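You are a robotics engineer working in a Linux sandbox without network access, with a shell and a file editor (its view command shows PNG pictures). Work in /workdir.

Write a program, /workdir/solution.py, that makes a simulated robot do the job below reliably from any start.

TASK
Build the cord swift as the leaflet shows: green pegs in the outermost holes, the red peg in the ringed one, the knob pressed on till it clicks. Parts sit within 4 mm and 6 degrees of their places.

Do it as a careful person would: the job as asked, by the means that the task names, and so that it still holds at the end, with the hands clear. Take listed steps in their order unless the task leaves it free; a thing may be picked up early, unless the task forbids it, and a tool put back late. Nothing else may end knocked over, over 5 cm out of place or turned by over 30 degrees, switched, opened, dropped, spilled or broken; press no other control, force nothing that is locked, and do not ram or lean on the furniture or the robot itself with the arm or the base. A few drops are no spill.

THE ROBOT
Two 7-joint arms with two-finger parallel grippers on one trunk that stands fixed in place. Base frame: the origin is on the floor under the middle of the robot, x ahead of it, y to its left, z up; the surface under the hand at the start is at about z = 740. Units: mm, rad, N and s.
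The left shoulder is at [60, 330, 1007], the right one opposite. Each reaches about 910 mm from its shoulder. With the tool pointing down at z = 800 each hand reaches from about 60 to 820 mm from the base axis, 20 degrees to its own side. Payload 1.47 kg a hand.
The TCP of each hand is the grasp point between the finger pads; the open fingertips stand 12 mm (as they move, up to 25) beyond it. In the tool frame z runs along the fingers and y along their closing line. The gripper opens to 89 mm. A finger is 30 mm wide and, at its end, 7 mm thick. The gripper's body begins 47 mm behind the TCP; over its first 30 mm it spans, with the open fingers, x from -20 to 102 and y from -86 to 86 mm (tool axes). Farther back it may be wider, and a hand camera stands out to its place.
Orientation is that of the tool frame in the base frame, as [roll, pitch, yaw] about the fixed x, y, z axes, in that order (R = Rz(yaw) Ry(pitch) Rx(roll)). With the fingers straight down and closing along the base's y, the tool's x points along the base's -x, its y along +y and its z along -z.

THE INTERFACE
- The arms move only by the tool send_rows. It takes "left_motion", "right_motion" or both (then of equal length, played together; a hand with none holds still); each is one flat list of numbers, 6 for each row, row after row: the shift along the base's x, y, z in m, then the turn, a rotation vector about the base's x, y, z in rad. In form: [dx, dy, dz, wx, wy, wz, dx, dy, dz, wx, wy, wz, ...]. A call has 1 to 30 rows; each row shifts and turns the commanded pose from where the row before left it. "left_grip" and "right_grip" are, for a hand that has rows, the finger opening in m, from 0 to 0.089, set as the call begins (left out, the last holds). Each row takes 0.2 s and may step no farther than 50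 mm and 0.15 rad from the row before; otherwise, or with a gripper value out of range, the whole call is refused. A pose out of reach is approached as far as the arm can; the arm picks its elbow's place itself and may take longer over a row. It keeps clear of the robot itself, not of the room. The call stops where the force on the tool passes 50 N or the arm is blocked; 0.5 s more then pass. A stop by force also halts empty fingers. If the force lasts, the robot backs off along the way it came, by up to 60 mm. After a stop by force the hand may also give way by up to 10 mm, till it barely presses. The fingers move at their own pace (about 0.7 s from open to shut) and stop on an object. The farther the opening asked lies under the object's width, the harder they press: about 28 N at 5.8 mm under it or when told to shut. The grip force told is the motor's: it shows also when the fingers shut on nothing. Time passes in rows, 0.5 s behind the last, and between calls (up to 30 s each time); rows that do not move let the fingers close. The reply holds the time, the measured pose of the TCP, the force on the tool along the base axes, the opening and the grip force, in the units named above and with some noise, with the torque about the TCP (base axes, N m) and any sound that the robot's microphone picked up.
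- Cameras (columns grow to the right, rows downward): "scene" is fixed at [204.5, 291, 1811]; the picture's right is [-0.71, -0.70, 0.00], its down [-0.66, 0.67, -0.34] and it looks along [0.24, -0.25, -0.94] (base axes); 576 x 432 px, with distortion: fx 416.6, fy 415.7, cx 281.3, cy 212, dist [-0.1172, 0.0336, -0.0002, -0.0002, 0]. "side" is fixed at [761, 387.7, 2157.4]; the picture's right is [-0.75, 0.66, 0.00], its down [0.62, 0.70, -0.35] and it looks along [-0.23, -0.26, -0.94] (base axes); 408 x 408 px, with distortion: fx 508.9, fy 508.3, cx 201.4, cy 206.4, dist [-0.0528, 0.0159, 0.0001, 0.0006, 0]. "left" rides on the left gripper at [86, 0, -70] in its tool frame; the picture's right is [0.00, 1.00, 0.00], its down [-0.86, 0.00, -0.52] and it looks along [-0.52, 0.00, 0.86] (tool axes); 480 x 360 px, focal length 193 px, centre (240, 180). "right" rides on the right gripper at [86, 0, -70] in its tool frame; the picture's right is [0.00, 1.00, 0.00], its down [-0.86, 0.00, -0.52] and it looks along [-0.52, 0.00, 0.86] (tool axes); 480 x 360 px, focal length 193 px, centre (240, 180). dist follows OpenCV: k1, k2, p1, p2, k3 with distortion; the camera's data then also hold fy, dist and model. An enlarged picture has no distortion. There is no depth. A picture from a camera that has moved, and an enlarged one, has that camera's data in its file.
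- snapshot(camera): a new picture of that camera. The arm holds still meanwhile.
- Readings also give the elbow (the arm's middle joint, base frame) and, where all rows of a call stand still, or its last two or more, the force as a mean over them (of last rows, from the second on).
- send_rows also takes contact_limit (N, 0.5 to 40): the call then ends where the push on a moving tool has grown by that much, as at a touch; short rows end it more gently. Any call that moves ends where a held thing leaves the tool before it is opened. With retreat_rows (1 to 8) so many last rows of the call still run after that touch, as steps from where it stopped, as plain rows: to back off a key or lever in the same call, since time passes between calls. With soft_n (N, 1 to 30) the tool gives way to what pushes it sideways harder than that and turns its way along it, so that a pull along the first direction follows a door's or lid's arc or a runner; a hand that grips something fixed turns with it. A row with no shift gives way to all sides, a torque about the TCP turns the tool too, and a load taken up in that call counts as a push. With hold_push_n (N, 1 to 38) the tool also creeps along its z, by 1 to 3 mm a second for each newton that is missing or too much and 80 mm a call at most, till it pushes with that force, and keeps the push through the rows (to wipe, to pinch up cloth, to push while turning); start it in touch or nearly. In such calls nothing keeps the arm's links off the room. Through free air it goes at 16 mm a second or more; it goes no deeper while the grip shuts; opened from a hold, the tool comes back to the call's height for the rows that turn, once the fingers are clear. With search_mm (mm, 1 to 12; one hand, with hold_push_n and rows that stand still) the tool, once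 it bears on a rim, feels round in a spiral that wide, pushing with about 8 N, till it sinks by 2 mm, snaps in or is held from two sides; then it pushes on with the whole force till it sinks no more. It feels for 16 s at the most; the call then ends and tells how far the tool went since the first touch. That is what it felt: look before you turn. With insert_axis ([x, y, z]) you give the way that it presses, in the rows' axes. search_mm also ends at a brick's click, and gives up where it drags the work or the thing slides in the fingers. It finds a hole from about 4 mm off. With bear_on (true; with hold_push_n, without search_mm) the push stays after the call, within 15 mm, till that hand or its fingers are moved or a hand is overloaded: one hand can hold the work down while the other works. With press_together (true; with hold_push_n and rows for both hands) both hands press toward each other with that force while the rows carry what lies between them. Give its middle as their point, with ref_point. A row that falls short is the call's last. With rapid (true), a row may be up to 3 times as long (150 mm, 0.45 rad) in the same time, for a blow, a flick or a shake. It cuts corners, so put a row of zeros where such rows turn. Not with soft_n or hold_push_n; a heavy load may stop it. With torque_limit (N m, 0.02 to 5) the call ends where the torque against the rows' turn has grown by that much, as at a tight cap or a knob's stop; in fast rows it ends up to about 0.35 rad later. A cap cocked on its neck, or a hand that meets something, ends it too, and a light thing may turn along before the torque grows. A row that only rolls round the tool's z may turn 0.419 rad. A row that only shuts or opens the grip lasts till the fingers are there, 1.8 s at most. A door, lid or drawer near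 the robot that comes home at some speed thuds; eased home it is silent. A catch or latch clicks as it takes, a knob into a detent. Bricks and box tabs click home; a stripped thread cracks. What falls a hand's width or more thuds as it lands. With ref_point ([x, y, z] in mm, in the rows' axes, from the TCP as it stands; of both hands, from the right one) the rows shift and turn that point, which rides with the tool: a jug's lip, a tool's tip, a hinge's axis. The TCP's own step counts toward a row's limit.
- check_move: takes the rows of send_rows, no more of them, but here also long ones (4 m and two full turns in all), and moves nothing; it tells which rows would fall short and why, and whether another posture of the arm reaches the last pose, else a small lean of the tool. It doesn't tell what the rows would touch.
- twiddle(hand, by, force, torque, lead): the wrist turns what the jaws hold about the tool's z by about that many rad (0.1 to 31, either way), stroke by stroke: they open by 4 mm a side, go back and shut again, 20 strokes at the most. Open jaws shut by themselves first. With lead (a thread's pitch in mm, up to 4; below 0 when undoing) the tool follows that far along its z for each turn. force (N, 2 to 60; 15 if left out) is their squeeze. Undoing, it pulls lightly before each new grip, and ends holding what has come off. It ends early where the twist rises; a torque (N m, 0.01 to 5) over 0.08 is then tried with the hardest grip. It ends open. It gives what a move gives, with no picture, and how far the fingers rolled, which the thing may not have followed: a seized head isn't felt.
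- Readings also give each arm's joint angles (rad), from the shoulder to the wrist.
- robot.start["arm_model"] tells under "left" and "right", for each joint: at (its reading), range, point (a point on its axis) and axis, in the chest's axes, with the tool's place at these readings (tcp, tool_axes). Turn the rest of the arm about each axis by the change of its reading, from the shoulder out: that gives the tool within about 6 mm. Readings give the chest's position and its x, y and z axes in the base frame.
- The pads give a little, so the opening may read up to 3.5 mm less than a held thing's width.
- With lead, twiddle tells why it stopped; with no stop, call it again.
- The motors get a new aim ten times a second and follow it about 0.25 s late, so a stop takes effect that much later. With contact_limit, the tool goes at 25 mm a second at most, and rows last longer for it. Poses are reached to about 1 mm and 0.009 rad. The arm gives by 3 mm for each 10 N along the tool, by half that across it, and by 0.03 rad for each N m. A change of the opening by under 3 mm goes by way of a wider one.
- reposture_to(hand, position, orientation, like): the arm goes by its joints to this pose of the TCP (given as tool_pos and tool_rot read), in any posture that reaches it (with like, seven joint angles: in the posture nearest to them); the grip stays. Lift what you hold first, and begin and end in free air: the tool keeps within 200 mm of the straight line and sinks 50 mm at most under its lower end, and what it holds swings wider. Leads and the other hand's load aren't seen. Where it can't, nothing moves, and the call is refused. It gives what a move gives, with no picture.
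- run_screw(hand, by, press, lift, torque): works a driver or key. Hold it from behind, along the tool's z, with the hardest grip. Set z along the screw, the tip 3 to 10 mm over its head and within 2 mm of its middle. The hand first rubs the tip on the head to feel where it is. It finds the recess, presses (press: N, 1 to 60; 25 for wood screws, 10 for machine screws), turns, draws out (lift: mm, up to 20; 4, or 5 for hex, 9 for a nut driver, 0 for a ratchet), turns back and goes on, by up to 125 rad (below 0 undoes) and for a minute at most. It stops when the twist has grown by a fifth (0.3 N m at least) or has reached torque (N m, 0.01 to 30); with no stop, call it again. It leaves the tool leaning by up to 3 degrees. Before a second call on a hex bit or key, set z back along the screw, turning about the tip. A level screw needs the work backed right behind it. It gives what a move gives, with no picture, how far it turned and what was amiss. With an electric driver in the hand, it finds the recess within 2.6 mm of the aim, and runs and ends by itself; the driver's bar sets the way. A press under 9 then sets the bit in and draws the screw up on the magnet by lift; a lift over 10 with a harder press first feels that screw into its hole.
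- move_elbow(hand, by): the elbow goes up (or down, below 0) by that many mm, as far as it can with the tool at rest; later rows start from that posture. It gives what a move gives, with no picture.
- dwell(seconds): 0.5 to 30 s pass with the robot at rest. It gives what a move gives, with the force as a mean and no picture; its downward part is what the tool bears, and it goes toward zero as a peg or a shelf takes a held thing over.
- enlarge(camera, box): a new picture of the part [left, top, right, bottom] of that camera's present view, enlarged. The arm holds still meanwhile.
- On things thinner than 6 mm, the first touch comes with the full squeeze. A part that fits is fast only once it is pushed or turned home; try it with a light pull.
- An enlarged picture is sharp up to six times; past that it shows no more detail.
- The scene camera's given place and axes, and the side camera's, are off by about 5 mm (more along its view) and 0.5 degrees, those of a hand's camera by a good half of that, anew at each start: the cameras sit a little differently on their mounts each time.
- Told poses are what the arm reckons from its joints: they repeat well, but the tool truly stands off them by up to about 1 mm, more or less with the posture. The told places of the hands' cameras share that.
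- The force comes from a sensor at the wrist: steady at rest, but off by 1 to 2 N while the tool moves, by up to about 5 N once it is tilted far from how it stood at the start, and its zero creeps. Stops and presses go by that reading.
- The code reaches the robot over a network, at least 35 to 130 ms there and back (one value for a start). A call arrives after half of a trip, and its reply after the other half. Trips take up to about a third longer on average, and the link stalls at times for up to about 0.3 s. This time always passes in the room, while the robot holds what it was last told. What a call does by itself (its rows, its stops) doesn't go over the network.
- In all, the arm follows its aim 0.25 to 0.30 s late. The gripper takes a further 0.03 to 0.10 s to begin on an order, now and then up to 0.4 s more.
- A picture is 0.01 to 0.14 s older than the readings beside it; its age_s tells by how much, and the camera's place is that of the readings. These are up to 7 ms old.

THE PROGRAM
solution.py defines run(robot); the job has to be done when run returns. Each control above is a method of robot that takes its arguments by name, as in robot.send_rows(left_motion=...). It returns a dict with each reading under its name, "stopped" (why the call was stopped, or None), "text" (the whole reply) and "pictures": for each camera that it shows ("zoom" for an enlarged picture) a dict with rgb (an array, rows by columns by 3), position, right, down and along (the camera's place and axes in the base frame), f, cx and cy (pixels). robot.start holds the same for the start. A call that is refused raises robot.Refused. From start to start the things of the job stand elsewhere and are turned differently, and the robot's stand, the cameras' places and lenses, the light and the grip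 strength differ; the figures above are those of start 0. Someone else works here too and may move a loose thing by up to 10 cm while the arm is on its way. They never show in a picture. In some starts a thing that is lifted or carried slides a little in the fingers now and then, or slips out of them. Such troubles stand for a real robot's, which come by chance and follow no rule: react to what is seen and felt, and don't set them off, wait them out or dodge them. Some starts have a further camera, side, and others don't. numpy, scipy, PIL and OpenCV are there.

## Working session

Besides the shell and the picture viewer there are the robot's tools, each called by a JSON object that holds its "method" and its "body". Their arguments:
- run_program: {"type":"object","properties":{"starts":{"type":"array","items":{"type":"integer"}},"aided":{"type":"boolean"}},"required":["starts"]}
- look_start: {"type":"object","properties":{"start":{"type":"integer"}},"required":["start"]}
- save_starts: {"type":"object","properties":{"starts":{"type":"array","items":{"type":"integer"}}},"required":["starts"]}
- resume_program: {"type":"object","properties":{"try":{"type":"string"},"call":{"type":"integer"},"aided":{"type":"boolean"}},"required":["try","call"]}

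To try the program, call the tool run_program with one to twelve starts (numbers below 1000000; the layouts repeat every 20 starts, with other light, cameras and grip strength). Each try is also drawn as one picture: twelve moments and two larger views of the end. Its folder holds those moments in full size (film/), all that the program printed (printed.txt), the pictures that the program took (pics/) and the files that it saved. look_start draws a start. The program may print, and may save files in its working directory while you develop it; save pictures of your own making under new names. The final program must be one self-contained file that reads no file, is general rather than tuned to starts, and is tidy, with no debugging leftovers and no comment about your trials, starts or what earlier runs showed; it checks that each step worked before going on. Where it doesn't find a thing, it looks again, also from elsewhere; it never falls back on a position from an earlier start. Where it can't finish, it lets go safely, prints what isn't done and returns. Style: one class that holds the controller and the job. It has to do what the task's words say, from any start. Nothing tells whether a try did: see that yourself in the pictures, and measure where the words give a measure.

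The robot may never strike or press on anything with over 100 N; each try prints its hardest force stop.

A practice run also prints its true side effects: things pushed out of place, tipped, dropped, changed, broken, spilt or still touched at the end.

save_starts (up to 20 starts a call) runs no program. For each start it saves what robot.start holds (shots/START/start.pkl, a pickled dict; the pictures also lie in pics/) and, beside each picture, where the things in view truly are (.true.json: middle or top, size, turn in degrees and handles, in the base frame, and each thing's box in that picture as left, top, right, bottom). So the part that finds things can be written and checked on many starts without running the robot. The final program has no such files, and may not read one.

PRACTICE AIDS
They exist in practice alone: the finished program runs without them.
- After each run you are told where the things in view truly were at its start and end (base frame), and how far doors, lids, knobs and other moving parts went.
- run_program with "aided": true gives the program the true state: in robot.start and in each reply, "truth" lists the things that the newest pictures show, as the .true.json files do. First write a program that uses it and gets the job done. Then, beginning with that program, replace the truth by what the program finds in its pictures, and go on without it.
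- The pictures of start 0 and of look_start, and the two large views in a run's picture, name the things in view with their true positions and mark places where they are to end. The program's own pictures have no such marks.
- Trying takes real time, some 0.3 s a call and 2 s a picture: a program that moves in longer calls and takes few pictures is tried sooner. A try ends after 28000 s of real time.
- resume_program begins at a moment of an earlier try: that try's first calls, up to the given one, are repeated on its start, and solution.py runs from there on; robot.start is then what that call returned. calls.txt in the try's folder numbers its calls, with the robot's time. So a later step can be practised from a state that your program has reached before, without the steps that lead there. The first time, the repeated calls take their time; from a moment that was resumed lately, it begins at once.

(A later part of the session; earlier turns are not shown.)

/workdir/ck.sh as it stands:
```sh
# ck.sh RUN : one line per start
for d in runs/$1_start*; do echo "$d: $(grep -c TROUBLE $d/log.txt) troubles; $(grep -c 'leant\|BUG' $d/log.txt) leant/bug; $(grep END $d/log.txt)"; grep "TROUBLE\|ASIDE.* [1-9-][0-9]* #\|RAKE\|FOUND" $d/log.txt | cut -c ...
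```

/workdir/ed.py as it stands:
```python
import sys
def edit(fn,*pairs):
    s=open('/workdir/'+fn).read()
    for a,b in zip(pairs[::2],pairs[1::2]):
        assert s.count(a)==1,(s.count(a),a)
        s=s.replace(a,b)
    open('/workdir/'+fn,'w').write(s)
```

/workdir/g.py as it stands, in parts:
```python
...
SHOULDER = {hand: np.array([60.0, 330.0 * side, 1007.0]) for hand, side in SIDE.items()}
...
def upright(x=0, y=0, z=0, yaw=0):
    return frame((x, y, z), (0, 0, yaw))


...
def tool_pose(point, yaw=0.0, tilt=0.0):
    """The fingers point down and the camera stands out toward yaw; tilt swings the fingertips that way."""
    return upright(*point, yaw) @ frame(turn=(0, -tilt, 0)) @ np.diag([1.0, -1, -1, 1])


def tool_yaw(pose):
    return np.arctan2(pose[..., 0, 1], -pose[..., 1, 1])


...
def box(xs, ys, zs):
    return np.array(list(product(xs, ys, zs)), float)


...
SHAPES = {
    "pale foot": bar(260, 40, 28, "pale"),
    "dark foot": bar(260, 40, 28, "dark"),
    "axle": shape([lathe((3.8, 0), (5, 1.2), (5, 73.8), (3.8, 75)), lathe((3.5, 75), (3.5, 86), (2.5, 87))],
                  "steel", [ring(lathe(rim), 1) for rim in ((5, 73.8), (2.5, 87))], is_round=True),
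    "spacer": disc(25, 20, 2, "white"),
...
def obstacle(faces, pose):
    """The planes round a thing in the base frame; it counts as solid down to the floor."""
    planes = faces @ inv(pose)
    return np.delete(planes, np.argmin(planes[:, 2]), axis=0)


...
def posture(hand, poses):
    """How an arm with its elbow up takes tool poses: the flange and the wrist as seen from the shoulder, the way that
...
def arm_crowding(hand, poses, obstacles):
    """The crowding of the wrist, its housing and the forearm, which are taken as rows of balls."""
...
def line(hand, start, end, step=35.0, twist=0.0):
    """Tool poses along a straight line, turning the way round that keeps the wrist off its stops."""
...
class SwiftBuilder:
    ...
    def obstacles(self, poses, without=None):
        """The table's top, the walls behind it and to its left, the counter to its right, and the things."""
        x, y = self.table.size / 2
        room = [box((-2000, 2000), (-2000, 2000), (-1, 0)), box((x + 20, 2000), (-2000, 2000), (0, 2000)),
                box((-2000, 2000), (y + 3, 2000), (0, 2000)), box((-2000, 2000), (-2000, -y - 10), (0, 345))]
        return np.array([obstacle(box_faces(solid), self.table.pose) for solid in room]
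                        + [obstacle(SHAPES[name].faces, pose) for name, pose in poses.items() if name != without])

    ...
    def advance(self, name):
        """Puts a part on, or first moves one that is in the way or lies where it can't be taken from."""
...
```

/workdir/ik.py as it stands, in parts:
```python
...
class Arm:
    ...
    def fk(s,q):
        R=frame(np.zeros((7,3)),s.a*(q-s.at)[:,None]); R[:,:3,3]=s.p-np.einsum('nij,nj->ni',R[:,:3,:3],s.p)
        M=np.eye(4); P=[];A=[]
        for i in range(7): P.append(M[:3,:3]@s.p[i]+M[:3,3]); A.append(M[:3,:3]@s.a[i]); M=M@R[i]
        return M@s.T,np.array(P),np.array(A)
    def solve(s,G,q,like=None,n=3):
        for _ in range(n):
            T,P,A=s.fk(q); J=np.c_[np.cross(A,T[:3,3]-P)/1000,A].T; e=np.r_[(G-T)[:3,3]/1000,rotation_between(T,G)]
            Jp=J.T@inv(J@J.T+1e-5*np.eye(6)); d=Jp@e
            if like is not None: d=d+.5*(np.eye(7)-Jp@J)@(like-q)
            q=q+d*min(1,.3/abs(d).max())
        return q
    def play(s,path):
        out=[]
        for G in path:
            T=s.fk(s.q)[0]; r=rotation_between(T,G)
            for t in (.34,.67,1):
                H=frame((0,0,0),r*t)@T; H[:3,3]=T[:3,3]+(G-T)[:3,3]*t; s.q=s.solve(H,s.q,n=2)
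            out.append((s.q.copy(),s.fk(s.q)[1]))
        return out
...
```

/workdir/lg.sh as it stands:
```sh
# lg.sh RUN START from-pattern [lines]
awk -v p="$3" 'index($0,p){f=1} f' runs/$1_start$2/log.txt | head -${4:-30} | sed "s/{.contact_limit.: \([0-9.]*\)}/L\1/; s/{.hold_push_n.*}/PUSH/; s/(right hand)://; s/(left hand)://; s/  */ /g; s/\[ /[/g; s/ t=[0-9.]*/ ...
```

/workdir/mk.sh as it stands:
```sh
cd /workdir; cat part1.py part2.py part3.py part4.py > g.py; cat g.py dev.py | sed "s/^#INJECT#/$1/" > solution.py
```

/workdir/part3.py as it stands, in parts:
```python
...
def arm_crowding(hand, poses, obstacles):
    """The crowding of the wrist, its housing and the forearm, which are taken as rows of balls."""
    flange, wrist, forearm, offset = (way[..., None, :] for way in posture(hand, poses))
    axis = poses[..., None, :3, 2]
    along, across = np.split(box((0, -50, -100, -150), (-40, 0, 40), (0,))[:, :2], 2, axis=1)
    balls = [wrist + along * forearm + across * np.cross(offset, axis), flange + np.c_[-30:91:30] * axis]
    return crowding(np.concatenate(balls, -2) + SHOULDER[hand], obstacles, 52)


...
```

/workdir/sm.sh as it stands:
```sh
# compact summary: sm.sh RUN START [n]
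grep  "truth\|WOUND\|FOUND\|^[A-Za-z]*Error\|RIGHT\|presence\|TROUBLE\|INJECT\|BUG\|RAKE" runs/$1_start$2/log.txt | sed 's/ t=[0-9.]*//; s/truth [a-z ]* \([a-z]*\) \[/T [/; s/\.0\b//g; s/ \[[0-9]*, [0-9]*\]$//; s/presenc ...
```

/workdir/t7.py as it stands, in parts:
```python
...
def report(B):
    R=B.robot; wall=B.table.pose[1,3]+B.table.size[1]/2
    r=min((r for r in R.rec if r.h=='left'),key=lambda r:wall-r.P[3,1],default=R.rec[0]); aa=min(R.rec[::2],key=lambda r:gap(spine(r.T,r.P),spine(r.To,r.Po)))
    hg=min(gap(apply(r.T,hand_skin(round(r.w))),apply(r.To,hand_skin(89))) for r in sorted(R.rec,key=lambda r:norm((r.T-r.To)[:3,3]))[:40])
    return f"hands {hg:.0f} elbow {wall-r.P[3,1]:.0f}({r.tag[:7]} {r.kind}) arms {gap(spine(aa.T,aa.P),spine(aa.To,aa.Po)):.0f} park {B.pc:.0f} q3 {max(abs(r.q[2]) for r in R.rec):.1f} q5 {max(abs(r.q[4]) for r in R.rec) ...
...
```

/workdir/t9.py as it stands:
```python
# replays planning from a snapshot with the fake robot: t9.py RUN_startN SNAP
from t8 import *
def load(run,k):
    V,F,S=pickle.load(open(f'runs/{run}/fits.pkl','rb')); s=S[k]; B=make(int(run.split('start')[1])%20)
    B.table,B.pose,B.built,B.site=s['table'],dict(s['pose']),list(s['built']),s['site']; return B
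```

{"method": "run_program", "body": {"starts": [500,501,502,503,504,505,506,507,410,414,417,418], "aided": true}}

```text
start 500: the program ran to its end; ended at 586 s after 431 calls; force stops 0; side effects: none; picture: runs/031_start500/film.png
truly, at the start (base frame, mm): pale swift foot middle [485.0, 78.0, 754.0], turned 155.0 degrees; dark swift foot middle [437.0, 223.0, 754.0], turned -11.0 degrees; white spacer middle [296.0, 41.0, 750.0], turned 30.0 degrees; pale swift arm middle [566.0, 397.0, 750.0], turned -33.0 degrees; dark swift arm middle [435.0, -177.0, 750.0], turned 11.0 degrees; long green peg middle [450.0, -278.0, 803.0], turned -95.0 degrees; long green peg middle [498.0, -282.0, 803.0], turned -95.0 degrees; long green peg middle [593.0, -290.0, 803.0], turned -95.0 degrees; long green peg middle [641.0, -294.0, 803.0], turned -95.0 degrees; short red peg middle [545.0, -286.0, 778.0], turned -95.0 degrees; brass collar middle [254.0, -352.0, 745.0], turned -178.0 degrees; steel axle middle [689.0, -298.0, 792.0], turned -95.0 degrees; yellow ball knob middle [387.0, -375.0, 754.0], turned 74.0 degrees; peg block middle [569.0, -288.0, 754.0], turned -5.0 degrees
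truly, at the end (base frame, mm): pale swift foot middle [456.0, 48.0, 754.0], turned 135.0 degrees; dark swift foot middle [456.0, 48.0, 754.0], turned 45.0 degrees; white spacer middle [456.0, 48.0, 778.0], turned 2.0 degrees; pale swift arm middle [456.0, 49.0, 798.0], turned -45.0 degrees; dark swift arm middle [456.0, 49.0, 798.0], turned 45.0 degrees; long green peg middle [568.0, -65.0, 849.0], turned -62.0 degrees; long green peg middle [344.0, 163.0, 849.0], turned 14.0 degrees; long green peg middle [569.0, 162.0, 849.0], turned -47.0 degrees; long green peg middle [343.0, -64.0, 849.0], turned -65.0 degrees; short red peg middle [513.0, 105.0, 824.0], turned -120.0 degrees; brass collar middle [456.0, 49.0, 813.0], turned -125.0 degrees; steel axle middle [456.0, 48.0, 787.0], turned -54.0 degrees; yellow ball knob middle [456.0, 49.0, 833.0], turned 119.0 degrees
The swift is built.

start 501: the program ran to its end; ended at 697 s after 485 calls; force stops 0; side effects: none; picture: runs/031_start501/film.png
truly, at the start (base frame, mm): pale swift foot middle [706.0, -16.0, 754.0], turned -176.0 degrees; dark swift foot middle [598.0, 224.0, 754.0], turned 6.0 degrees; white spacer middle [746.0, 125.0, 750.0], turned 178.0 degrees; pale swift arm middle [720.0, 392.0, 750.0], turned -22.0 degrees; dark swift arm middle [655.0, -146.0, 750.0], turned -10.0 degrees; long green peg middle [484.0, -255.0, 803.0], turned -107.0 degrees; long green peg middle [530.0, -269.0, 803.0], turned -107.0 degrees; long green peg middle [622.0, -298.0, 803.0], turned -107.0 degrees; long green peg middle [668.0, -312.0, 803.0], turned -107.0 degrees; short red peg middle [576.0, -283.0, 778.0], turned -107.0 degrees; brass collar middle [522.0, 146.0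, 745.0], turned -67.0 degrees; steel axle middle [714.0, -326.0, 792.0], turned -107.0 degrees; yellow ball knob middle [627.0, 53.0, 754.0], turned -49.0 degrees; peg block middle [599.0, -291.0, 754.0], turned -17.0 degrees
truly, at the end (base frame, mm): pale swift foot middle [597.0, -95.0, 754.0], turned 120.0 degrees; dark swift foot middle [597.0, -95.0, 754.0], turned 30.0 degrees; white spacer middle [596.0, -96.0, 778.0], turned 124.0 degrees; pale swift arm middle [595.0, -96.0, 798.0], turned -61.0 degrees; dark swift arm middle [595.0, -96.0, 798.0], turned 29.0 degrees; long green peg middle [673.0, -236.0, 849.0], turned -76.0 degrees; long green peg middle [518.0, 44.0, 849.0], turned -79.0 degrees; long green peg middle [735.0, -18.0, 849.0], turned -157.0 degrees; long green peg middle [455.0, -173.0, 849.0], turned -25.0 degrees; short red peg middle [665.0, -57.0, 824.0], turned 4.0 degrees; brass collar middle [595.0, -96.0, 813.0], turned -69.0 degrees; steel axle middle [596.0, -96.0, 787.0], turned -48.0 degrees; yellow ball knob middle [595.0, -96.0, 833.0], turned -101.0 degrees
Trouble: the pale foot has slipped out of the fingers
The swift is built.

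start 502: the program ran to its end; ended at 712 s after 533 calls; force stops 0; side effects: none; picture: runs/031_start502/film.png
truly, at the start (base frame, mm): pale swift foot middle [651.0, 76.0, 754.0], turned -82.0 degrees; dark swift foot middle [651.0, 543.0, 754.0], turned -1.0 degrees; white spacer middle [612.0, 347.0, 750.0], turned -174.0 degrees; pale swift arm middle [656.0, 452.0, 750.0], turned 10.0 degrees; dark swift arm middle [749.0, 59.0, 750.0], turned -89.0 degrees; long green peg middle [490.0, -205.0, 803.0], turned -109.0 degrees; long green peg middle [536.0, -220.0, 803.0], turned -109.0 degrees; long green peg middle [627.0, -251.0, 803.0], turned -109.0 degrees; long green peg middle [672.0, -266.0, 803.0], turned -109.0 degrees; short red peg middle [581.0, -235.0, 778.0], turned -109.0 degrees; brass collar middle [619.0, -116.0, 745.0], turned -100.0 degrees; steel axle middle [717.0, -281.0, 792.0], turned -109.0 degrees; yellow ball knob middle [552.0, -11.0, 754.0], turned 12.0 degrees; peg block middle [604.0, -243.0, 754.0], turned -19.0 degrees
truly, at the end (base frame, mm): pale swift foot middle [556.0, -2.0, 754.0], turned -45.0 degrees; dark swift foot middle [556.0, -2.0, 754.0], turned 45.0 degrees; white spacer middle [557.0, -3.0, 778.0], turned 152.0 degrees; pale swift arm middle [558.0, -3.0, 798.0], turned -45.0 degrees; dark swift arm middle [558.0, -3.0, 798.0], turned 45.0 degrees; long green peg middle [672.0, -116.0, 849.0], turned -64.0 degrees; long green peg middle [444.0, 109.0, 849.0], turned -73.0 degrees; long green peg middle [672.0, 109.0, 849.0], turned -47.0 degrees; long green peg middle [444.0, -116.0, 849.0], turned -83.0 degrees; short red peg middle [615.0, 53.0, 824.0], turned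 -69.0 degrees; brass collar middle [558.0, -3.0, 813.0], turned -101.0 degrees; steel axle middle [557.0, -3.0, 787.0], turned -58.0 degrees; yellow ball knob middle [559.0, -4.0, 833.0], turned -3.0 degrees
Trouble: the fingers did not get hold of the knob
The swift is built.

start 503: the program ran to its end; ended at 738 s after 497 calls; force stops 0; side effects: none; picture: runs/031_start503/film.png
truly, at the start (base frame, mm): pale swift foot middle [652.0, 164.0, 754.0], turned 3.0 degrees; dark swift foot middle [657.0, 269.0, 754.0], turned -3.0 degrees; white spacer middle [487.0, 69.0, 750.0], turned -28.0 degrees; pale swift arm middle [705.0, 440.0, 750.0], turned -177.0 degrees; dark swift arm middle [678.0, -163.0, 750.0], turned -4.0 degrees; long green peg middle [506.0, -243.0, 803.0], turned -89.0 degrees; long green peg middle [554.0, -242.0, 803.0], turned -89.0 degrees; long green peg middle [650.0, -241.0, 803.0], turned -89.0 degrees; long green peg middle [698.0, -241.0, 803.0], turned -89.0 degrees; short red peg middle [602.0, -242.0, 778.0], turned -89.0 degrees; brass collar middle [796.0, 52.0, 745.0], turned -25.0 degrees; steel axle middle [746.0, -240.0, 792.0], turned -89.0 degrees; yellow ball knob middle [533.0, -383.0, 754.0], turned -172.0 degrees; peg block middle [626.0, -241.0, 754.0], turned 1.0 degrees
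truly, at the end (base frame, mm): pale swift foot middle [561.0, 10.0, 754.0], turned -135.0 degrees; dark swift foot middle [561.0, 10.0, 754.0], turned -45.0 degrees; white spacer middle [561.0, 11.0, 778.0], turned -49.0 degrees; pale swift arm middle [561.0, 12.0, 798.0], turned -136.0 degrees; dark swift arm middle [561.0, 12.0, 798.0], turned -45.0 degrees; long green peg middle [676.0, 124.0, 849.0], turned -140.0 degrees; long green peg middle [447.0, -100.0, 849.0], turned -56.0 degrees; long green peg middle [674.0, -101.0, 849.0], turned -79.0 degrees; long green peg middle [448.0, 125.0, 849.0], turned -79.0 degrees; short red peg middle [618.0, -45.0, 824.0], turned -131.0 degrees; brass collar middle [561.0, 12.0, 813.0], turned 21.0 degrees; steel axle middle [561.0, 11.0, 787.0], turned -79.0 degrees; yellow ball knob middle [562.0, 13.0, 833.0], turned -159.0 degrees
Trouble: the pale arm has slipped out of the fingers
The swift is built.

start 504: the program ran to its end; ended at 655 s after 462 calls; force stops 0; side effects: none; picture: runs/031_start504/film.png
truly, at the start (base frame, mm): pale swift foot middle [512.0, 41.0, 754.0], turned -88.0 degrees; dark swift foot middle [477.0, 271.0, 754.0], turned -4.0 degrees; white spacer middle [328.0, 19.0, 750.0], turned -178.0 degrees; pale swift arm middle [488.0, 422.0, 750.0], turned 171.0 degrees; dark swift arm middle [420.0, 41.0, 750.0], turned -80.0 degrees; long green peg middle [429.0, -265.0, 803.0], turned -107.0 degrees; long green peg middle [475.0, -279.0, 803.0], turned -107.0 degrees; long green peg middle [567.0, -307.0, 803.0], turned -107.0 degrees; long green peg middle [613.0, -322.0, 803.0], turned -107.0 degrees; short red peg middle [521.0, -293.0, 778.0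], turned -107.0 degrees; brass collar middle [502.0, 340.0, 745.0], turned 60.0 degrees; steel axle middle [659.0, -336.0, 792.0], turned -107.0 degrees; yellow ball knob middle [621.0, -49.0, 754.0], turned 0.0 degrees; peg block middle [544.0, -300.0, 754.0], turned -17.0 degrees; cord swift leaflet middle [792.0, 69.0, 873.0], turned -83.0 degrees
truly, at the end (base frame, mm): pale swift foot middle [470.0, -31.0, 754.0], turned -60.0 degrees; dark swift foot middle [470.0, -31.0, 754.0], turned 30.0 degrees; white spacer middle [471.0, -30.0, 778.0], turned 160.0 degrees; pale swift arm middle [472.0, -30.0, 798.0], turned 120.0 degrees; dark swift arm middle [472.0, -30.0, 798.0], turned 30.0 degrees; long green peg middle [552.0, -168.0, 849.0], turned -85.0 degrees; long green peg middle [391.0, 108.0, 849.0], turned -63.0 degrees; long green peg middle [610.0, 51.0, 849.0], turned -64.0 degrees; long green peg middle [334.0, -111.0, 849.0], turned -71.0 degrees; short red peg middle [541.0, 11.0, 824.0], turned -94.0 degrees; brass collar middle [472.0, -30.0, 813.0], turned -3.0 degrees; steel axle middle [471.0, -30.0, 787.0], turned -71.0 degrees; yellow ball knob middle [473.0, -29.0, 833.0], turned 64.0 degrees
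The swift is built.

start 505: the program ran to its end; ended at 620 s after 422 calls; force stops 0; side effects: none; picture: runs/031_start505/film.png
truly, at the start (base frame, mm): pale swift foot middle [502.0, -105.0, 754.0], turned -82.0 degrees; dark swift foot middle [487.0, 215.0, 754.0], turned 5.0 degrees; white spacer middle [654.0, 62.0, 750.0], turned 74.0 degrees; pale swift arm middle [481.0, 316.0, 750.0], turned 171.0 degrees; dark swift arm middle [535.0, -306.0, 750.0], turned -3.0 degrees; long green peg middle [445.0, -407.0, 803.0], turned -82.0 degrees; long green peg middle [492.0, -400.0, 803.0], turned -82.0 degrees; long green peg middle [587.0, -387.0, 803.0], turned -82.0 degrees; long green peg middle [635.0, -381.0, 803.0], turned -82.0 degrees; short red peg middle [540.0, -394.0, 778.0], turned -82.0 degrees; brass collar middle [608.0, -93.0, 745.0], turned 17.0 degrees; steel axle middle [683.0, -374.0, 792.0], turned -82.0 degrees; yellow ball knob middle [414.0, -79.0, 754.0], turned 7.0 degrees; peg block middle [564.0, -391.0, 754.0], turned 8.0 degrees
truly, at the end (base frame, mm): pale swift foot middle [520.0, 14.0, 754.0], turned -16.0 degrees; dark swift foot middle [520.0, 14.0, 754.0], turned -106.0 degrees; white spacer middle [520.0, 15.0, 778.0], turned 113.0 degrees; pale swift arm middle [520.0, 16.0, 798.0], turned 165.0 degrees; dark swift arm middle [520.0, 16.0, 798.0], turned 75.0 degrees; long green peg middle [675.0, -25.0, 849.0], turned -67.0 degrees; long green peg middle [365.0, 57.0, 849.0], turned -24.0 degrees; long green peg middle [561.0, 170.0, 849.0], turned -29.0 degrees; long green peg middle [479.0, -139.0, 849.0], turned -93.0 degrees; short red peg middle [540.0, 93.0, 824.0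], turned -47.0 degrees; brass collar middle [520.0, 16.0, 813.0], turned -9.0 degrees; steel axle middle [520.0, 15.0, 787.0], turned -72.0 degrees; yellow ball knob middle [520.0, 17.0, 833.0], turned -52.0 degrees
The swift is built.

start 506: the program ran to its end; ended at 633 s after 475 calls; force stops 0; side effects: none; picture: runs/031_start506/film.png
truly, at the start (base frame, mm): pale swift foot middle [727.0, 173.0, 754.0], turned 65.0 degrees; dark swift foot middle [586.0, 517.0, 754.0], turned -180.0 degrees; white spacer middle [599.0, 163.0, 750.0], turned 85.0 degrees; pale swift arm middle [628.0, 366.0, 750.0], turned 8.0 degrees; dark swift arm middle [669.0, -131.0, 750.0], turned -1.0 degrees; long green peg middle [602.0, -198.0, 803.0], turned -99.0 degrees; long green peg middle [649.0, -206.0, 803.0], turned -99.0 degrees; long green peg middle [744.0, -221.0, 803.0], turned -99.0 degrees; long green peg middle [791.0, -229.0, 803.0], turned -99.0 degrees; short red peg middle [696.0, -213.0, 778.0], turned -99.0 degrees; brass collar middle [590.0, -14.0, 745.0], turned 54.0 degrees; steel axle middle [838.0, -237.0, 792.0], turned -99.0 degrees; yellow ball knob middle [686.0, -19.0, 754.0], turned -158.0 degrees; battery charger middle [787.0, -670.0, 1103.0], turned -90.0 degrees; left unit top drawer middle [753.0, -915.0, 936.0], slid to 0.0 (shut 0.0, open 420.0); left unit second drawer middle [753.0, -915.0, 791.0], slid to 0.0 (shut 0.0, open 420.0)
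truly, at the end (base frame, mm): pale swift foot middle [556.0, -1.0, 754.0], turned -45.0 degrees; dark swift foot middle [556.0, -1.0, 754.0], turned -135.0 degrees; white spacer middle [556.0, -2.0, 778.0], turned 49.0 degrees; pale swift arm middle [555.0, -2.0, 798.0], turned -46.0 degrees; dark swift arm middle [555.0, -2.0, 798.0], turned 44.0 degrees; long green peg middle [667.0, -117.0, 849.0], turned -75.0 degrees; long green peg middle [444.0, 113.0, 849.0], turned -81.0 degrees; long green peg middle [671.0, 109.0, 849.0], turned -65.0 degrees; long green peg middle [440.0, -113.0, 849.0], turned -50.0 degrees; short red peg middle [613.0, 53.0, 824.0], turned -117.0 degrees; brass collar middle [555.0, -2.0, 813.0], turned 78.0 degrees; steel axle middle [556.0, -2.0, 787.0], turned -11.0 degrees; yellow ball knob middle [555.0, -2.0, 833.0], turned -143.0 degrees
truly, parts that move: left unit top drawer slides from 0 (shut) to 420 (open) mm: 0 at the start, 0 to 0 on the way, 0 at the end; left unit second drawer slides from 0 (shut) to 420 (open) mm: 0 at the start, 0 to 0 on the way, 0 at the end
The swift is built.

start 507: the program ran to its end; ended at 563 s after 400 calls; force stops 0; side effects: none; picture: runs/031_start507/film.png
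truly, at the start (base frame, mm): pale swift foot middle [613.0, 0.0, 754.0], turned 66.0 degrees; dark swift foot middle [501.0, 221.0, 754.0], turned -1.0 degrees; white spacer middle [486.0, -149.0, 750.0], turned -80.0 degrees; pale swift arm middle [568.0, 334.0, 750.0], turned 170.0 degrees; dark swift arm middle [679.0, -262.0, 750.0], turned 8.0 degrees; long green peg middle [514.0, -367.0, 803.0], turned -115.0 degrees; long green peg middle [558.0, -388.0, 803.0], turned -115.0 degrees; long green peg middle [644.0, -429.0, 803.0], turned -115.0 degrees; long green peg middle [688.0, -450.0, 803.0], turned -115.0 degrees; short red peg middle [601.0, -408.0, 778.0], turned -115.0 degrees; brass collar middle [492.0, 23.0, 745.0], turned 40.0 degrees; steel axle middle [731.0, -470.0, 792.0], turned -115.0 degrees; yellow ball knob middle [406.0, 85.0, 754.0], turned 83.0 degrees; cord swift leaflet middle [850.0, 52.0, 873.0], turned -97.0 degrees; peg block middle [623.0, -419.0, 754.0], turned -25.0 degrees
truly, at the end (base frame, mm): pale swift foot middle [517.0, -111.0, 754.0], turned 60.0 degrees; dark swift foot middle [518.0, -110.0, 754.0], turned -30.0 degrees; white spacer middle [518.0, -111.0, 778.0], turned -48.0 degrees; pale swift arm middle [519.0, -111.0, 798.0], turned 62.0 degrees; dark swift arm middle [519.0, -112.0, 798.0], turned -28.0 degrees; long green peg middle [444.0, -253.0, 849.0], turned -74.0 degrees; long green peg middle [594.0, 30.0, 849.0], turned -76.0 degrees; long green peg middle [660.0, -187.0, 849.0], turned -82.0 degrees; long green peg middle [378.0, -37.0, 849.0], turned -73.0 degrees; short red peg middle [590.0, -149.0, 824.0], turned -107.0 degrees; brass collar middle [519.0, -111.0, 813.0], turned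 67.0 degrees; steel axle middle [518.0, -111.0, 787.0], turned -60.0 degrees; yellow ball knob middle [520.0, -112.0, 833.0], turned 67.0 degrees
The swift is built.

start 410: the program ran to its end; ended at 541 s after 405 calls; force stops 0; side effects: none; picture: runs/031_start410/film.png
truly, at the start (base frame, mm): pale swift foot middle [486.0, 182.0, 754.0], turned 177.0 degrees; dark swift foot middle [518.0, 303.0, 754.0], turned -14.0 degrees; white spacer middle [312.0, 264.0, 750.0], turned -74.0 degrees; pale swift arm middle [487.0, 495.0, 750.0], turned 141.0 degrees; dark swift arm middle [569.0, -23.0, 750.0], turned -127.0 degrees; long green peg middle [285.0, -238.0, 803.0], turned -87.0 degrees; long green peg middle [333.0, -235.0, 803.0], turned -87.0 degrees; long green peg middle [429.0, -231.0, 803.0], turned -87.0 degrees; long green peg middle [477.0, -229.0, 803.0], turned -87.0 degrees; short red peg middle [381.0, -233.0, 778.0], turned -87.0 degrees; brass collar middle [379.0, -113.0, 745.0], turned -122.0 degrees; steel axle middle [525.0, -226.0, 792.0], turned -87.0 degrees; yellow ball knob middle [423.0, -351.0, 754.0], turned 145.0 degrees; peg block middle [405.0, -232.0, 754.0], turned 3.0 degrees; cord swift leaflet middle [811.0, 128.0, 873.0], turned -90.0 degrees
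truly, at the end (base frame, mm): pale swift foot middle [376.0, 19.0, 754.0], turned -135.0 degrees; dark swift foot middle [376.0, 19.0, 754.0], turned -45.0 degrees; white spacer middle [376.0, 19.0, 778.0], turned -103.0 degrees; pale swift arm middle [375.0, 20.0, 798.0], turned -134.0 degrees; dark swift arm middle [375.0, 20.0, 798.0], turned -44.0 degrees; long green peg middle [487.0, 135.0, 849.0], turned -33.0 degrees; long green peg middle [264.0, -95.0, 849.0], turned -41.0 degrees; long green peg middle [490.0, -91.0, 849.0], turned -48.0 degrees; long green peg middle [260.0, 131.0, 849.0], turned -28.0 degrees; short red peg middle [433.0, -36.0, 824.0], turned -19.0 degrees; brass collar middle [375.0, 20.0, 813.0], turned -78.0 degrees; steel axle middle [376.0, 20.0, 787.0], turned -48.0 degrees; yellow ball knob middle [375.0, 20.0, 833.0], turned 160.0 degrees; battery pack middle [600.0, -670.0, 1148.0], turned -90.0 degrees; battery charger middle [587.0, -670.0, 1103.0], turned -90.0 degrees
The swift is built.

start 414: the program ran to its end; ended at 757 s after 508 calls; force stops 0; side effects: none; picture: runs/031_start414/film.png
truly, at the start (base frame, mm): pale swift foot middle [582.0, 16.0, 754.0], turned -39.0 degrees; dark swift foot middle [542.0, 312.0, 754.0], turned 0.0 degrees; white spacer middle [412.0, 75.0, 750.0], turned 165.0 degrees; pale swift arm middle [497.0, 454.0, 750.0], turned -7.0 degrees; dark swift arm middle [485.0, -134.0, 750.0], turned 2.0 degrees; long green peg middle [484.0, -233.0, 803.0], turned -85.0 degrees; long green peg middle [531.0, -229.0, 803.0], turned -85.0 degrees; long green peg middle [627.0, -220.0, 803.0], turned -85.0 degrees; long green peg middle [675.0, -216.0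, 803.0], turned -85.0 degrees; short red peg middle [579.0, -225.0, 778.0], turned -85.0 degrees; brass collar middle [520.0, 234.0, 745.0], turned 62.0 degrees; steel axle middle [723.0, -212.0, 792.0], turned -85.0 degrees; yellow ball knob middle [490.0, -354.0, 754.0], turned -170.0 degrees; peg block middle [603.0, -222.0, 754.0], turned 5.0 degrees; cord swift leaflet middle [844.0, 55.0, 873.0], turned -90.0 degrees
truly, at the end (base frame, mm): pale swift foot middle [444.0, 55.0, 754.0], turned 30.0 degrees; dark swift foot middle [445.0, 55.0, 754.0], turned -60.0 degrees; white spacer middle [445.0, 56.0, 778.0], turned 152.0 degrees; pale swift arm middle [444.0, 57.0, 798.0], turned 30.0 degrees; dark swift arm middle [444.0, 57.0, 798.0], turned -60.0 degrees; long green peg middle [583.0, 136.0, 849.0], turned -57.0 degrees; long green peg middle [305.0, -23.0, 849.0], turned -49.0 degrees; long green peg middle [523.0, -82.0, 849.0], turned -45.0 degrees; long green peg middle [365.0, 196.0, 849.0], turned 65.0 degrees; short red peg middle [484.0, -13.0, 824.0], turned -50.0 degrees; brass collar middle [444.0, 57.0, 813.0], turned 42.0 degrees; steel axle middle [444.0, 56.0, 787.0], turned -31.0 degrees; yellow ball knob middle [444.0, 57.0, 833.0], turned -151.0 degrees
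Trouble: the dark arm has slipped out of the fingers
The swift is built.

start 417: the program ran to its end; ended at 611 s after 430 calls; force stops 0; side effects: none; picture: runs/031_start417/film.png
truly, at the start (base frame, mm): pale swift foot middle [609.0, 90.0, 754.0], turned -132.0 degrees; dark swift foot middle [759.0, 58.0, 754.0], turned -92.0 degrees; white spacer middle [447.0, 141.0, 750.0], turned -178.0 degrees; pale swift arm middle [611.0, 308.0, 750.0], turned -11.0 degrees; dark swift arm middle [577.0, -127.0, 750.0], turned -1.0 degrees; long green peg middle [595.0, -296.0, 803.0], turned -83.0 degrees; long green peg middle [642.0, -290.0, 803.0], turned -83.0 degrees; long green peg middle [738.0, -279.0, 803.0], turned -83.0 degrees; long green peg middle [785.0, -273.0, 803.0], turned -83.0 degrees; short red peg middle [690.0, -284.0, 778.0], turned -83.0 degrees; brass collar middle [498.0, -296.0, 745.0], turned 85.0 degrees; steel axle middle [833.0, -267.0, 792.0], turned -83.0 degrees; yellow ball knob middle [693.0, -188.0, 754.0], turned 107.0 degrees; peg block middle [714.0, -282.0, 754.0], turned 7.0 degrees
truly, at the end (base frame, mm): pale swift foot middle [546.0, 51.0, 754.0], turned -180.0 degrees; dark swift foot middle [546.0, 51.0, 754.0], turned -90.0 degrees; white spacer middle [547.0, 51.0, 778.0], turned -165.0 degrees; pale swift arm middle [547.0, 50.0, 798.0], turned 1.0 degrees; dark swift arm middle [547.0, 50.0, 798.0], turned 90.0 degrees; long green peg middle [707.0, 52.0, 849.0], turned 39.0 degrees; long green peg middle [387.0, 49.0, 849.0], turned -42.0 degrees; long green peg middle [546.0, 210.0, 849.0], turned -17.0 degrees; long green peg middle [548.0, -110.0, 849.0], turned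 -29.0 degrees; short red peg middle [547.0, 130.0, 824.0], turned -38.0 degrees; brass collar middle [548.0, 50.0, 813.0], turned 8.0 degrees; steel axle middle [547.0, 51.0, 787.0], turned -106.0 degrees; yellow ball knob middle [548.0, 51.0, 833.0], turned 107.0 degrees
The swift is built.

start 418: the program ran to its end; ended at 596 s after 417 calls; force stops 0; side effects: none; picture: runs/031_start418/film.png
truly, at the start (base frame, mm): pale swift foot middle [651.0, 62.0, 754.0], turned 179.0 degrees; dark swift foot middle [689.0, 354.0, 754.0], turned 16.0 degrees; white spacer middle [660.0, 246.0, 750.0], turned -121.0 degrees; pale swift arm middle [643.0, 452.0, 750.0], turned -177.0 degrees; dark swift arm middle [633.0, -25.0, 750.0], turned -5.0 degrees; long green peg middle [434.0, -180.0, 803.0], turned -108.0 degrees; long green peg middle [480.0, -194.0, 803.0], turned -108.0 degrees; long green peg middle [571.0, -223.0, 803.0], turned -108.0 degrees; long green peg middle [617.0, -238.0, 803.0], turned -108.0 degrees; short red peg middle [525.0, -209.0, 778.0], turned -108.0 degrees; brass collar middle [521.0, 357.0, 745.0], turned 80.0 degrees; steel axle middle [663.0, -252.0, 792.0], turned -108.0 degrees; yellow ball knob middle [714.0, 126.0, 754.0], turned -145.0 degrees; peg block middle [548.0, -216.0, 754.0], turned -18.0 degrees
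truly, at the end (base frame, mm): pale swift foot middle [548.0, 50.0, 754.0], turned 165.0 degrees; dark swift foot middle [548.0, 50.0, 754.0], turned -105.0 degrees; white spacer middle [548.0, 50.0, 778.0], turned -123.0 degrees; pale swift arm middle [548.0, 51.0, 798.0], turned 166.0 degrees; dark swift arm middle [548.0, 51.0, 798.0], turned -104.0 degrees; long green peg middle [703.0, 12.0, 849.0], turned -55.0 degrees; long green peg middle [393.0, 90.0, 849.0], turned -76.0 degrees; long green peg middle [509.0, -104.0, 849.0], turned -78.0 degrees; long green peg middle [587.0, 206.0, 849.0], turned 4.0 degrees; short red peg middle [529.0, -26.0, 824.0], turned -69.0 degrees; brass collar middle [548.0, 51.0, 813.0], turned 109.0 degrees; steel axle middle [548.0, 51.0, 787.0], turned -38.0 degrees; yellow ball knob middle [548.0, 51.0, 833.0], turned -85.0 degrees
The swift is built.
```

```bash
cd /workdir; sh ck.sh 031 0 | cut -c1-100; sh lg.sh 031 502 "TAKE knob" 8 130 | grep -v presence; python3 - <<'EOF'
import pickle
from g import *
from ik import Arm
np.set_printoptions(precision=2,suppress=True,linewidth=200)
M=pickle.load(open('shots/18/start.pkl','rb'))['arm_model']['right']
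pegs=np.array([(480,-194,858),(571,-223,858),(617,-238,858),(525,-209,808.)])
for run,call,pos,el in (('030',72,(703,-12.6,860),None),('029',560,(695,-6.9,904.4),(311,-404,1149))):
    V,F,S=pickle.load(open(f'runs/{run}_start418/fits.pkl','rb'))
    v=min(V,key=lambda v:abs(v['call']-call)); T=v['covers'][0][0].copy(); T[:3,3]=pos
    A=Arm(M); q=np.array([0.22,0.53,0.15,1.77,1.39,0.44,-1.87]); A.q=q; A.play(line('right',A.fk(q)[0],T)); q=A.q
    print(run,v['call'],'yaw',round(tool_yaw(T),2),'axis',T[:3,2],'roll',round(T[2,1],2),'model',arm_crowding('right',T[None],np.array([obstacle(SHAPES['green peg 1'].faces,upright(x,y,748)) for x,y,_ in pegs[:3]])),posture('right',T)[1]+SHOULDER['right'])
    if el:
        for _ in range(200):
            T_,P,Ax=A.fk(q); n=np.linalg.svd(np.c_[np.cross(Ax,T_[:3,3]-P)/1000,Ax].T)[2][-1]
            q=min((A.solve(T,q+d*n) for d in (-.03,0,.03)),key=lambda q:norm(A.fk(q)[1][3]-el))
    T_,P,Ax=A.fk(q); print('  q',q,'elbow',P[3].round(),'wrist',P[4].round(),'forearm',Ax[4],'j6',Ax[5])
    print('  peg tops from wrist (along forearm, along j6, third):',((pegs-P[4])@np.array([Ax[4],Ax[5],np.cross(Ax[4],Ax[5])]).T).round().tolist())
EOF
```

```text
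runs/031_start410: 0 troubles; 0 leant/bug; END 13 1157 73 540.9 wallgap 263 MB 437
runs/031_start414: 1 troubles; 0 leant/bug; END 13 1497 146 756.9 wallgap 268 MB 455
runs/031_start417: 0 troubles; 0 leant/bug; END 13 1256 69 610.6 wallgap 238 MB 447
runs/031_start418: 0 troubles; 0 leant/bug; END 13 1239 79 595.9 wallgap 254 MB 440
runs/031_start500: 0 troubles; 0 leant/bug; END 13 1233 75 585.5 wallgap 241 MB 448
runs/031_start501: 1 troubles; 0 leant/bug; END 13 1452 166 696.5 wallgap 207 MB 447
runs/031_start502: 1 troubles; 0 leant/bug; END 13 1422 92 711.7 wallgap 243 MB 453
runs/031_start503: 1 troubles; 0 leant/bug; END 13 1503 131 737.6 wallgap 209 MB 449
runs/031_start504: 0 troubles; 0 leant/bug; END 13 1310 85 654.8 wallgap 208 MB 444
runs/031_start505: 0 troubles; 0 leant/bug; END 13 1255 75 619.5 wallgap 146 MB 440
runs/031_start506: 0 troubles; 0 leant/bug; END 13 1264 78 632.6 wallgap 239 MB 451
runs/031_start507: 0 troubles; 0 leant/bug; END 13 1146 77 562.7 wallgap 144 MB 440
TAKE knob #36 l p=[370.5 313.4 1220. ] F=[-0.3 -0.1 -0.1] w88.8 cost 5.0 tilt 0.00 yaw -0.52 open 45.0 at [0. 0. 27.]
 truth yellow ball knob [552.0, -11.0, 754.0] 12.0 0 [740.0, 767.0]
 fit#19 knob q=0.84 d=[2.3 0.5 0. ] r=[-0. 0. 0.] mid=[551.8 -11. 751. ] yaw=0.0 lean=0
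 #45 l p=[551.4 -11.5 767.2] F=[-0.1 0.2 -0.1] w31.7 e=[-0.1 0. 0. ] 
LEAVE knob #45 ()
 truth yellow ball knob [535.0, 178.0, 785.0] 27.0 0 [771.0, 798.0]
 fit#20 knob q=0.91 d=[0.6 -0.3 -1.7] r=[0. -1. -0.] mid=[536.2 178. 782.9] yaw=14.8 lean=1
 fit#21 knob q=0.92 d=[0. -0. -2.] r=[-0. -2.7 0. ] mid=[536.2 178.1 782.8] yaw=14.9 lean=4
030 72 yaw 1.57 axis [ 0.    0.97 -0.25] roll 0.0 model [0.] [ 640.43 -240.33  964.92]
  q [ 0.01  1.01  0.24  1.26  1.29  1.18 -2.2 ] elbow [ 335. -315. 1120.] wrist [ 641. -240.  966.] forearm [ 0.75  0.23 -0.62] j6 [0.59 0.2  0.78]
  peg tops from wrist (along forearm, along j6, third): [[-42.0, -170.0, -95.0], [19.0, -122.0, -39.0], [50.0, -98.0, -11.0], [19.0, -186.0, -68.0]]
029 561 yaw 1.04 axis [ 0.45  0.76 -0.48] roll -0.01 model [0.] [ 533.2  -145.87 1050.32]
  q [-0.48  0.99  1.14  1.83  0.55 -0.04 -1.56] elbow [ 310. -406. 1150.] wrist [ 519. -155. 1022.] forearm [ 0.41  0.78 -0.48] j6 [0.24 0.41 0.88]
  peg tops from wrist (along forearm, along j6, third): [[32.0, -169.0, -13.0], [47.0, -159.0, 81.0], [54.0, -154.0, 128.0], [62.0, -209.0, 34.0]]
```

```bash
cd /workdir && python3 - <<'EOF'
from ed import edit
edit('part3.py','''    """The crowding of the wrist, its housing and the forearm, which are taken as rows of balls."""
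''','''    """The crowding of the wrist and the forearm, taken as rows of balls; the wrist's housing may stand out below."""
''','''    along, across = np.split(box((0, -50, -100, -150), (-40, 0, 40), (0,))[:, :2], 2, axis=1)
    balls = [wrist + along * forearm + across * np.cross(offset, axis), flange + np.c_[-30:91:30] * axis]
''','''    hinge = np.cross(offset, axis)
    along, across = np.split(box((15, -35, -85, -135), (-40, 0, 40), (0,))[:, :2], 2, axis=1)
    balls = [wrist + along * forearm + (across - 50 * hinge[..., 2:]) * hinge, flange + np.c_[-30:91:30] * axis]
''')
EOF
sh mk.sh; python3 - <<'EOF'
from t9 import *
V,F,S=pickle.load(open('runs/030_start418/fits.pkl','rb')); B=load('029_start418',5); O=B.obstacles(B.pose,'green peg 1')
for z in (900,880,870,860): print(z,arm_crowding('right',tool_pose((703,-12.6,z),1.57,1.32)[None],O))
for _ in range(4):
    if 'green peg 1' not in B.built: B.advance('green peg 1')
print(B.out,report(B))
EOF
grep -B7 "TROUBLE" runs/031_start502/log.txt | sed 's/  */ /g; s/\[ /[/g; s/ t=[0-9.]*//' | cut -c1-130
```

```text
900 [0.56]
880 [inf]
870 [inf]
860 [inf]
 g1:r12 hands 324 elbow 1010(green p row) arms 310 park 36 q3 0.5 q5 1.5 q7 2.2 rp 1 short []
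 #258 r p=[556.4 -4.5 833.3] F=[0. 0. 0.6] w=30.1 {'contact_limit': 3.5} e=[0.36 -0.01 4.22] STOP row 7 
 truth brass collar [558.0, -4.0, 813.0] -101.0 0 [808.0, 818.0]
 fit#88 collar q=0.84 d=[-0.3 -0.3 0. ] r=[0. 0. -1.6] mid=[557.4 -4.4 813. ] yaw=-1.6 lean=0
TAKE knob #262 l p=[370.2 315.1 1220.3] F=[-0.3 -0.2 -0.5] w=45.6 cost 6.1 tilt 0.00 yaw -0.26 open 45.0 at [0. 0. 27.]
 truth yellow ball knob [536.0, 178.0, 754.0] 27.0 0 [740.0, 767.0]
 fit#89 knob q=0.97 d=[0.2 -0.1 0. ] r=[-0. -0. 0.] mid=[535.9 177.7 751. ] yaw=15.0 lean=0
 #273 l p=[536.3 178. 766.4] F=[-0.2 0. -0.3] w=0.0 e=[0.3 0.5 0. ] 
TROUBLE RuntimeError('the fingers did not get hold of the knob') #274
```

```bash
cd /workdir; ls; cat mk.sh; wc -l part*.py g.py dev.py; cat ck.sh; cat lg.sh
```

```text
cal1.py
cal2.py
cal3.py
ck.sh
col.py
dbg.py
dev.py
e1.py
e2.py
e3.py
ed.py
ex.py
fake.py
fix9.pkl
fv.py
g.py
geo.py
ik.py
lay.py
lg.sh
m1.py
mk.sh
mot.py
off.py
old
part1.py
part2.py
part3.py
part4.py
pics
q1.py
q10.py
q11.py
q12.py
q13.py
q14.py
q15.py
q16.py
q17.py
q2.py
q3.py
q4.py
q5.py
q6.py
q7.py
q8.py
q9.py
rs.py
runs
shots
sl.py
sm.sh
solution.py
start0
survey_run.py
t1.py
t2.py
t3.py
t4.py
t5.py
t6.py
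t7.py
t8.py
t9.py
v
ws.py
x1.py
x2.py
cd /workdir; cat part1.py part2.py part3.py part4.py > g.py; cat g.py dev.py | sed "s/^#INJECT#/$1/" > solution.py
   443 part1.py
   210 part2.py
   168 part3.py
   760 part4.py
  1581 g.py
   107 dev.py
  3269 total
# ck.sh RUN : one line per start
for d in runs/$1_start*; do echo "$d: $(grep -c TROUBLE $d/log.txt) troubles; $(grep -c 'leant\|BUG' $d/log.txt) leant/bug; $(grep END $d/log.txt)"; grep "TROUBLE\|ASIDE.* [1-9-][0-9]* #\|RAKE\|FOUND" $d/log.txt | cut -c1-110 | head -${2:-8} | sed 's/^/      /'; done
# lg.sh RUN START from-pattern [lines]
awk -v p="$3" 'index($0,p){f=1} f' runs/$1_start$2/log.txt | head -${4:-30} | sed "s/{.contact_limit.: \([0-9.]*\)}/L\1/; s/{.hold_push_n.*}/PUSH/; s/(right hand)://; s/(left hand)://; s/  */ /g; s/\[ /[/g; s/ t=[0-9.]*//; s/ w=/ w/; s/ r=\[[^]]*\] STOP/ STOP/" | cut -c1-${5:-140}
```

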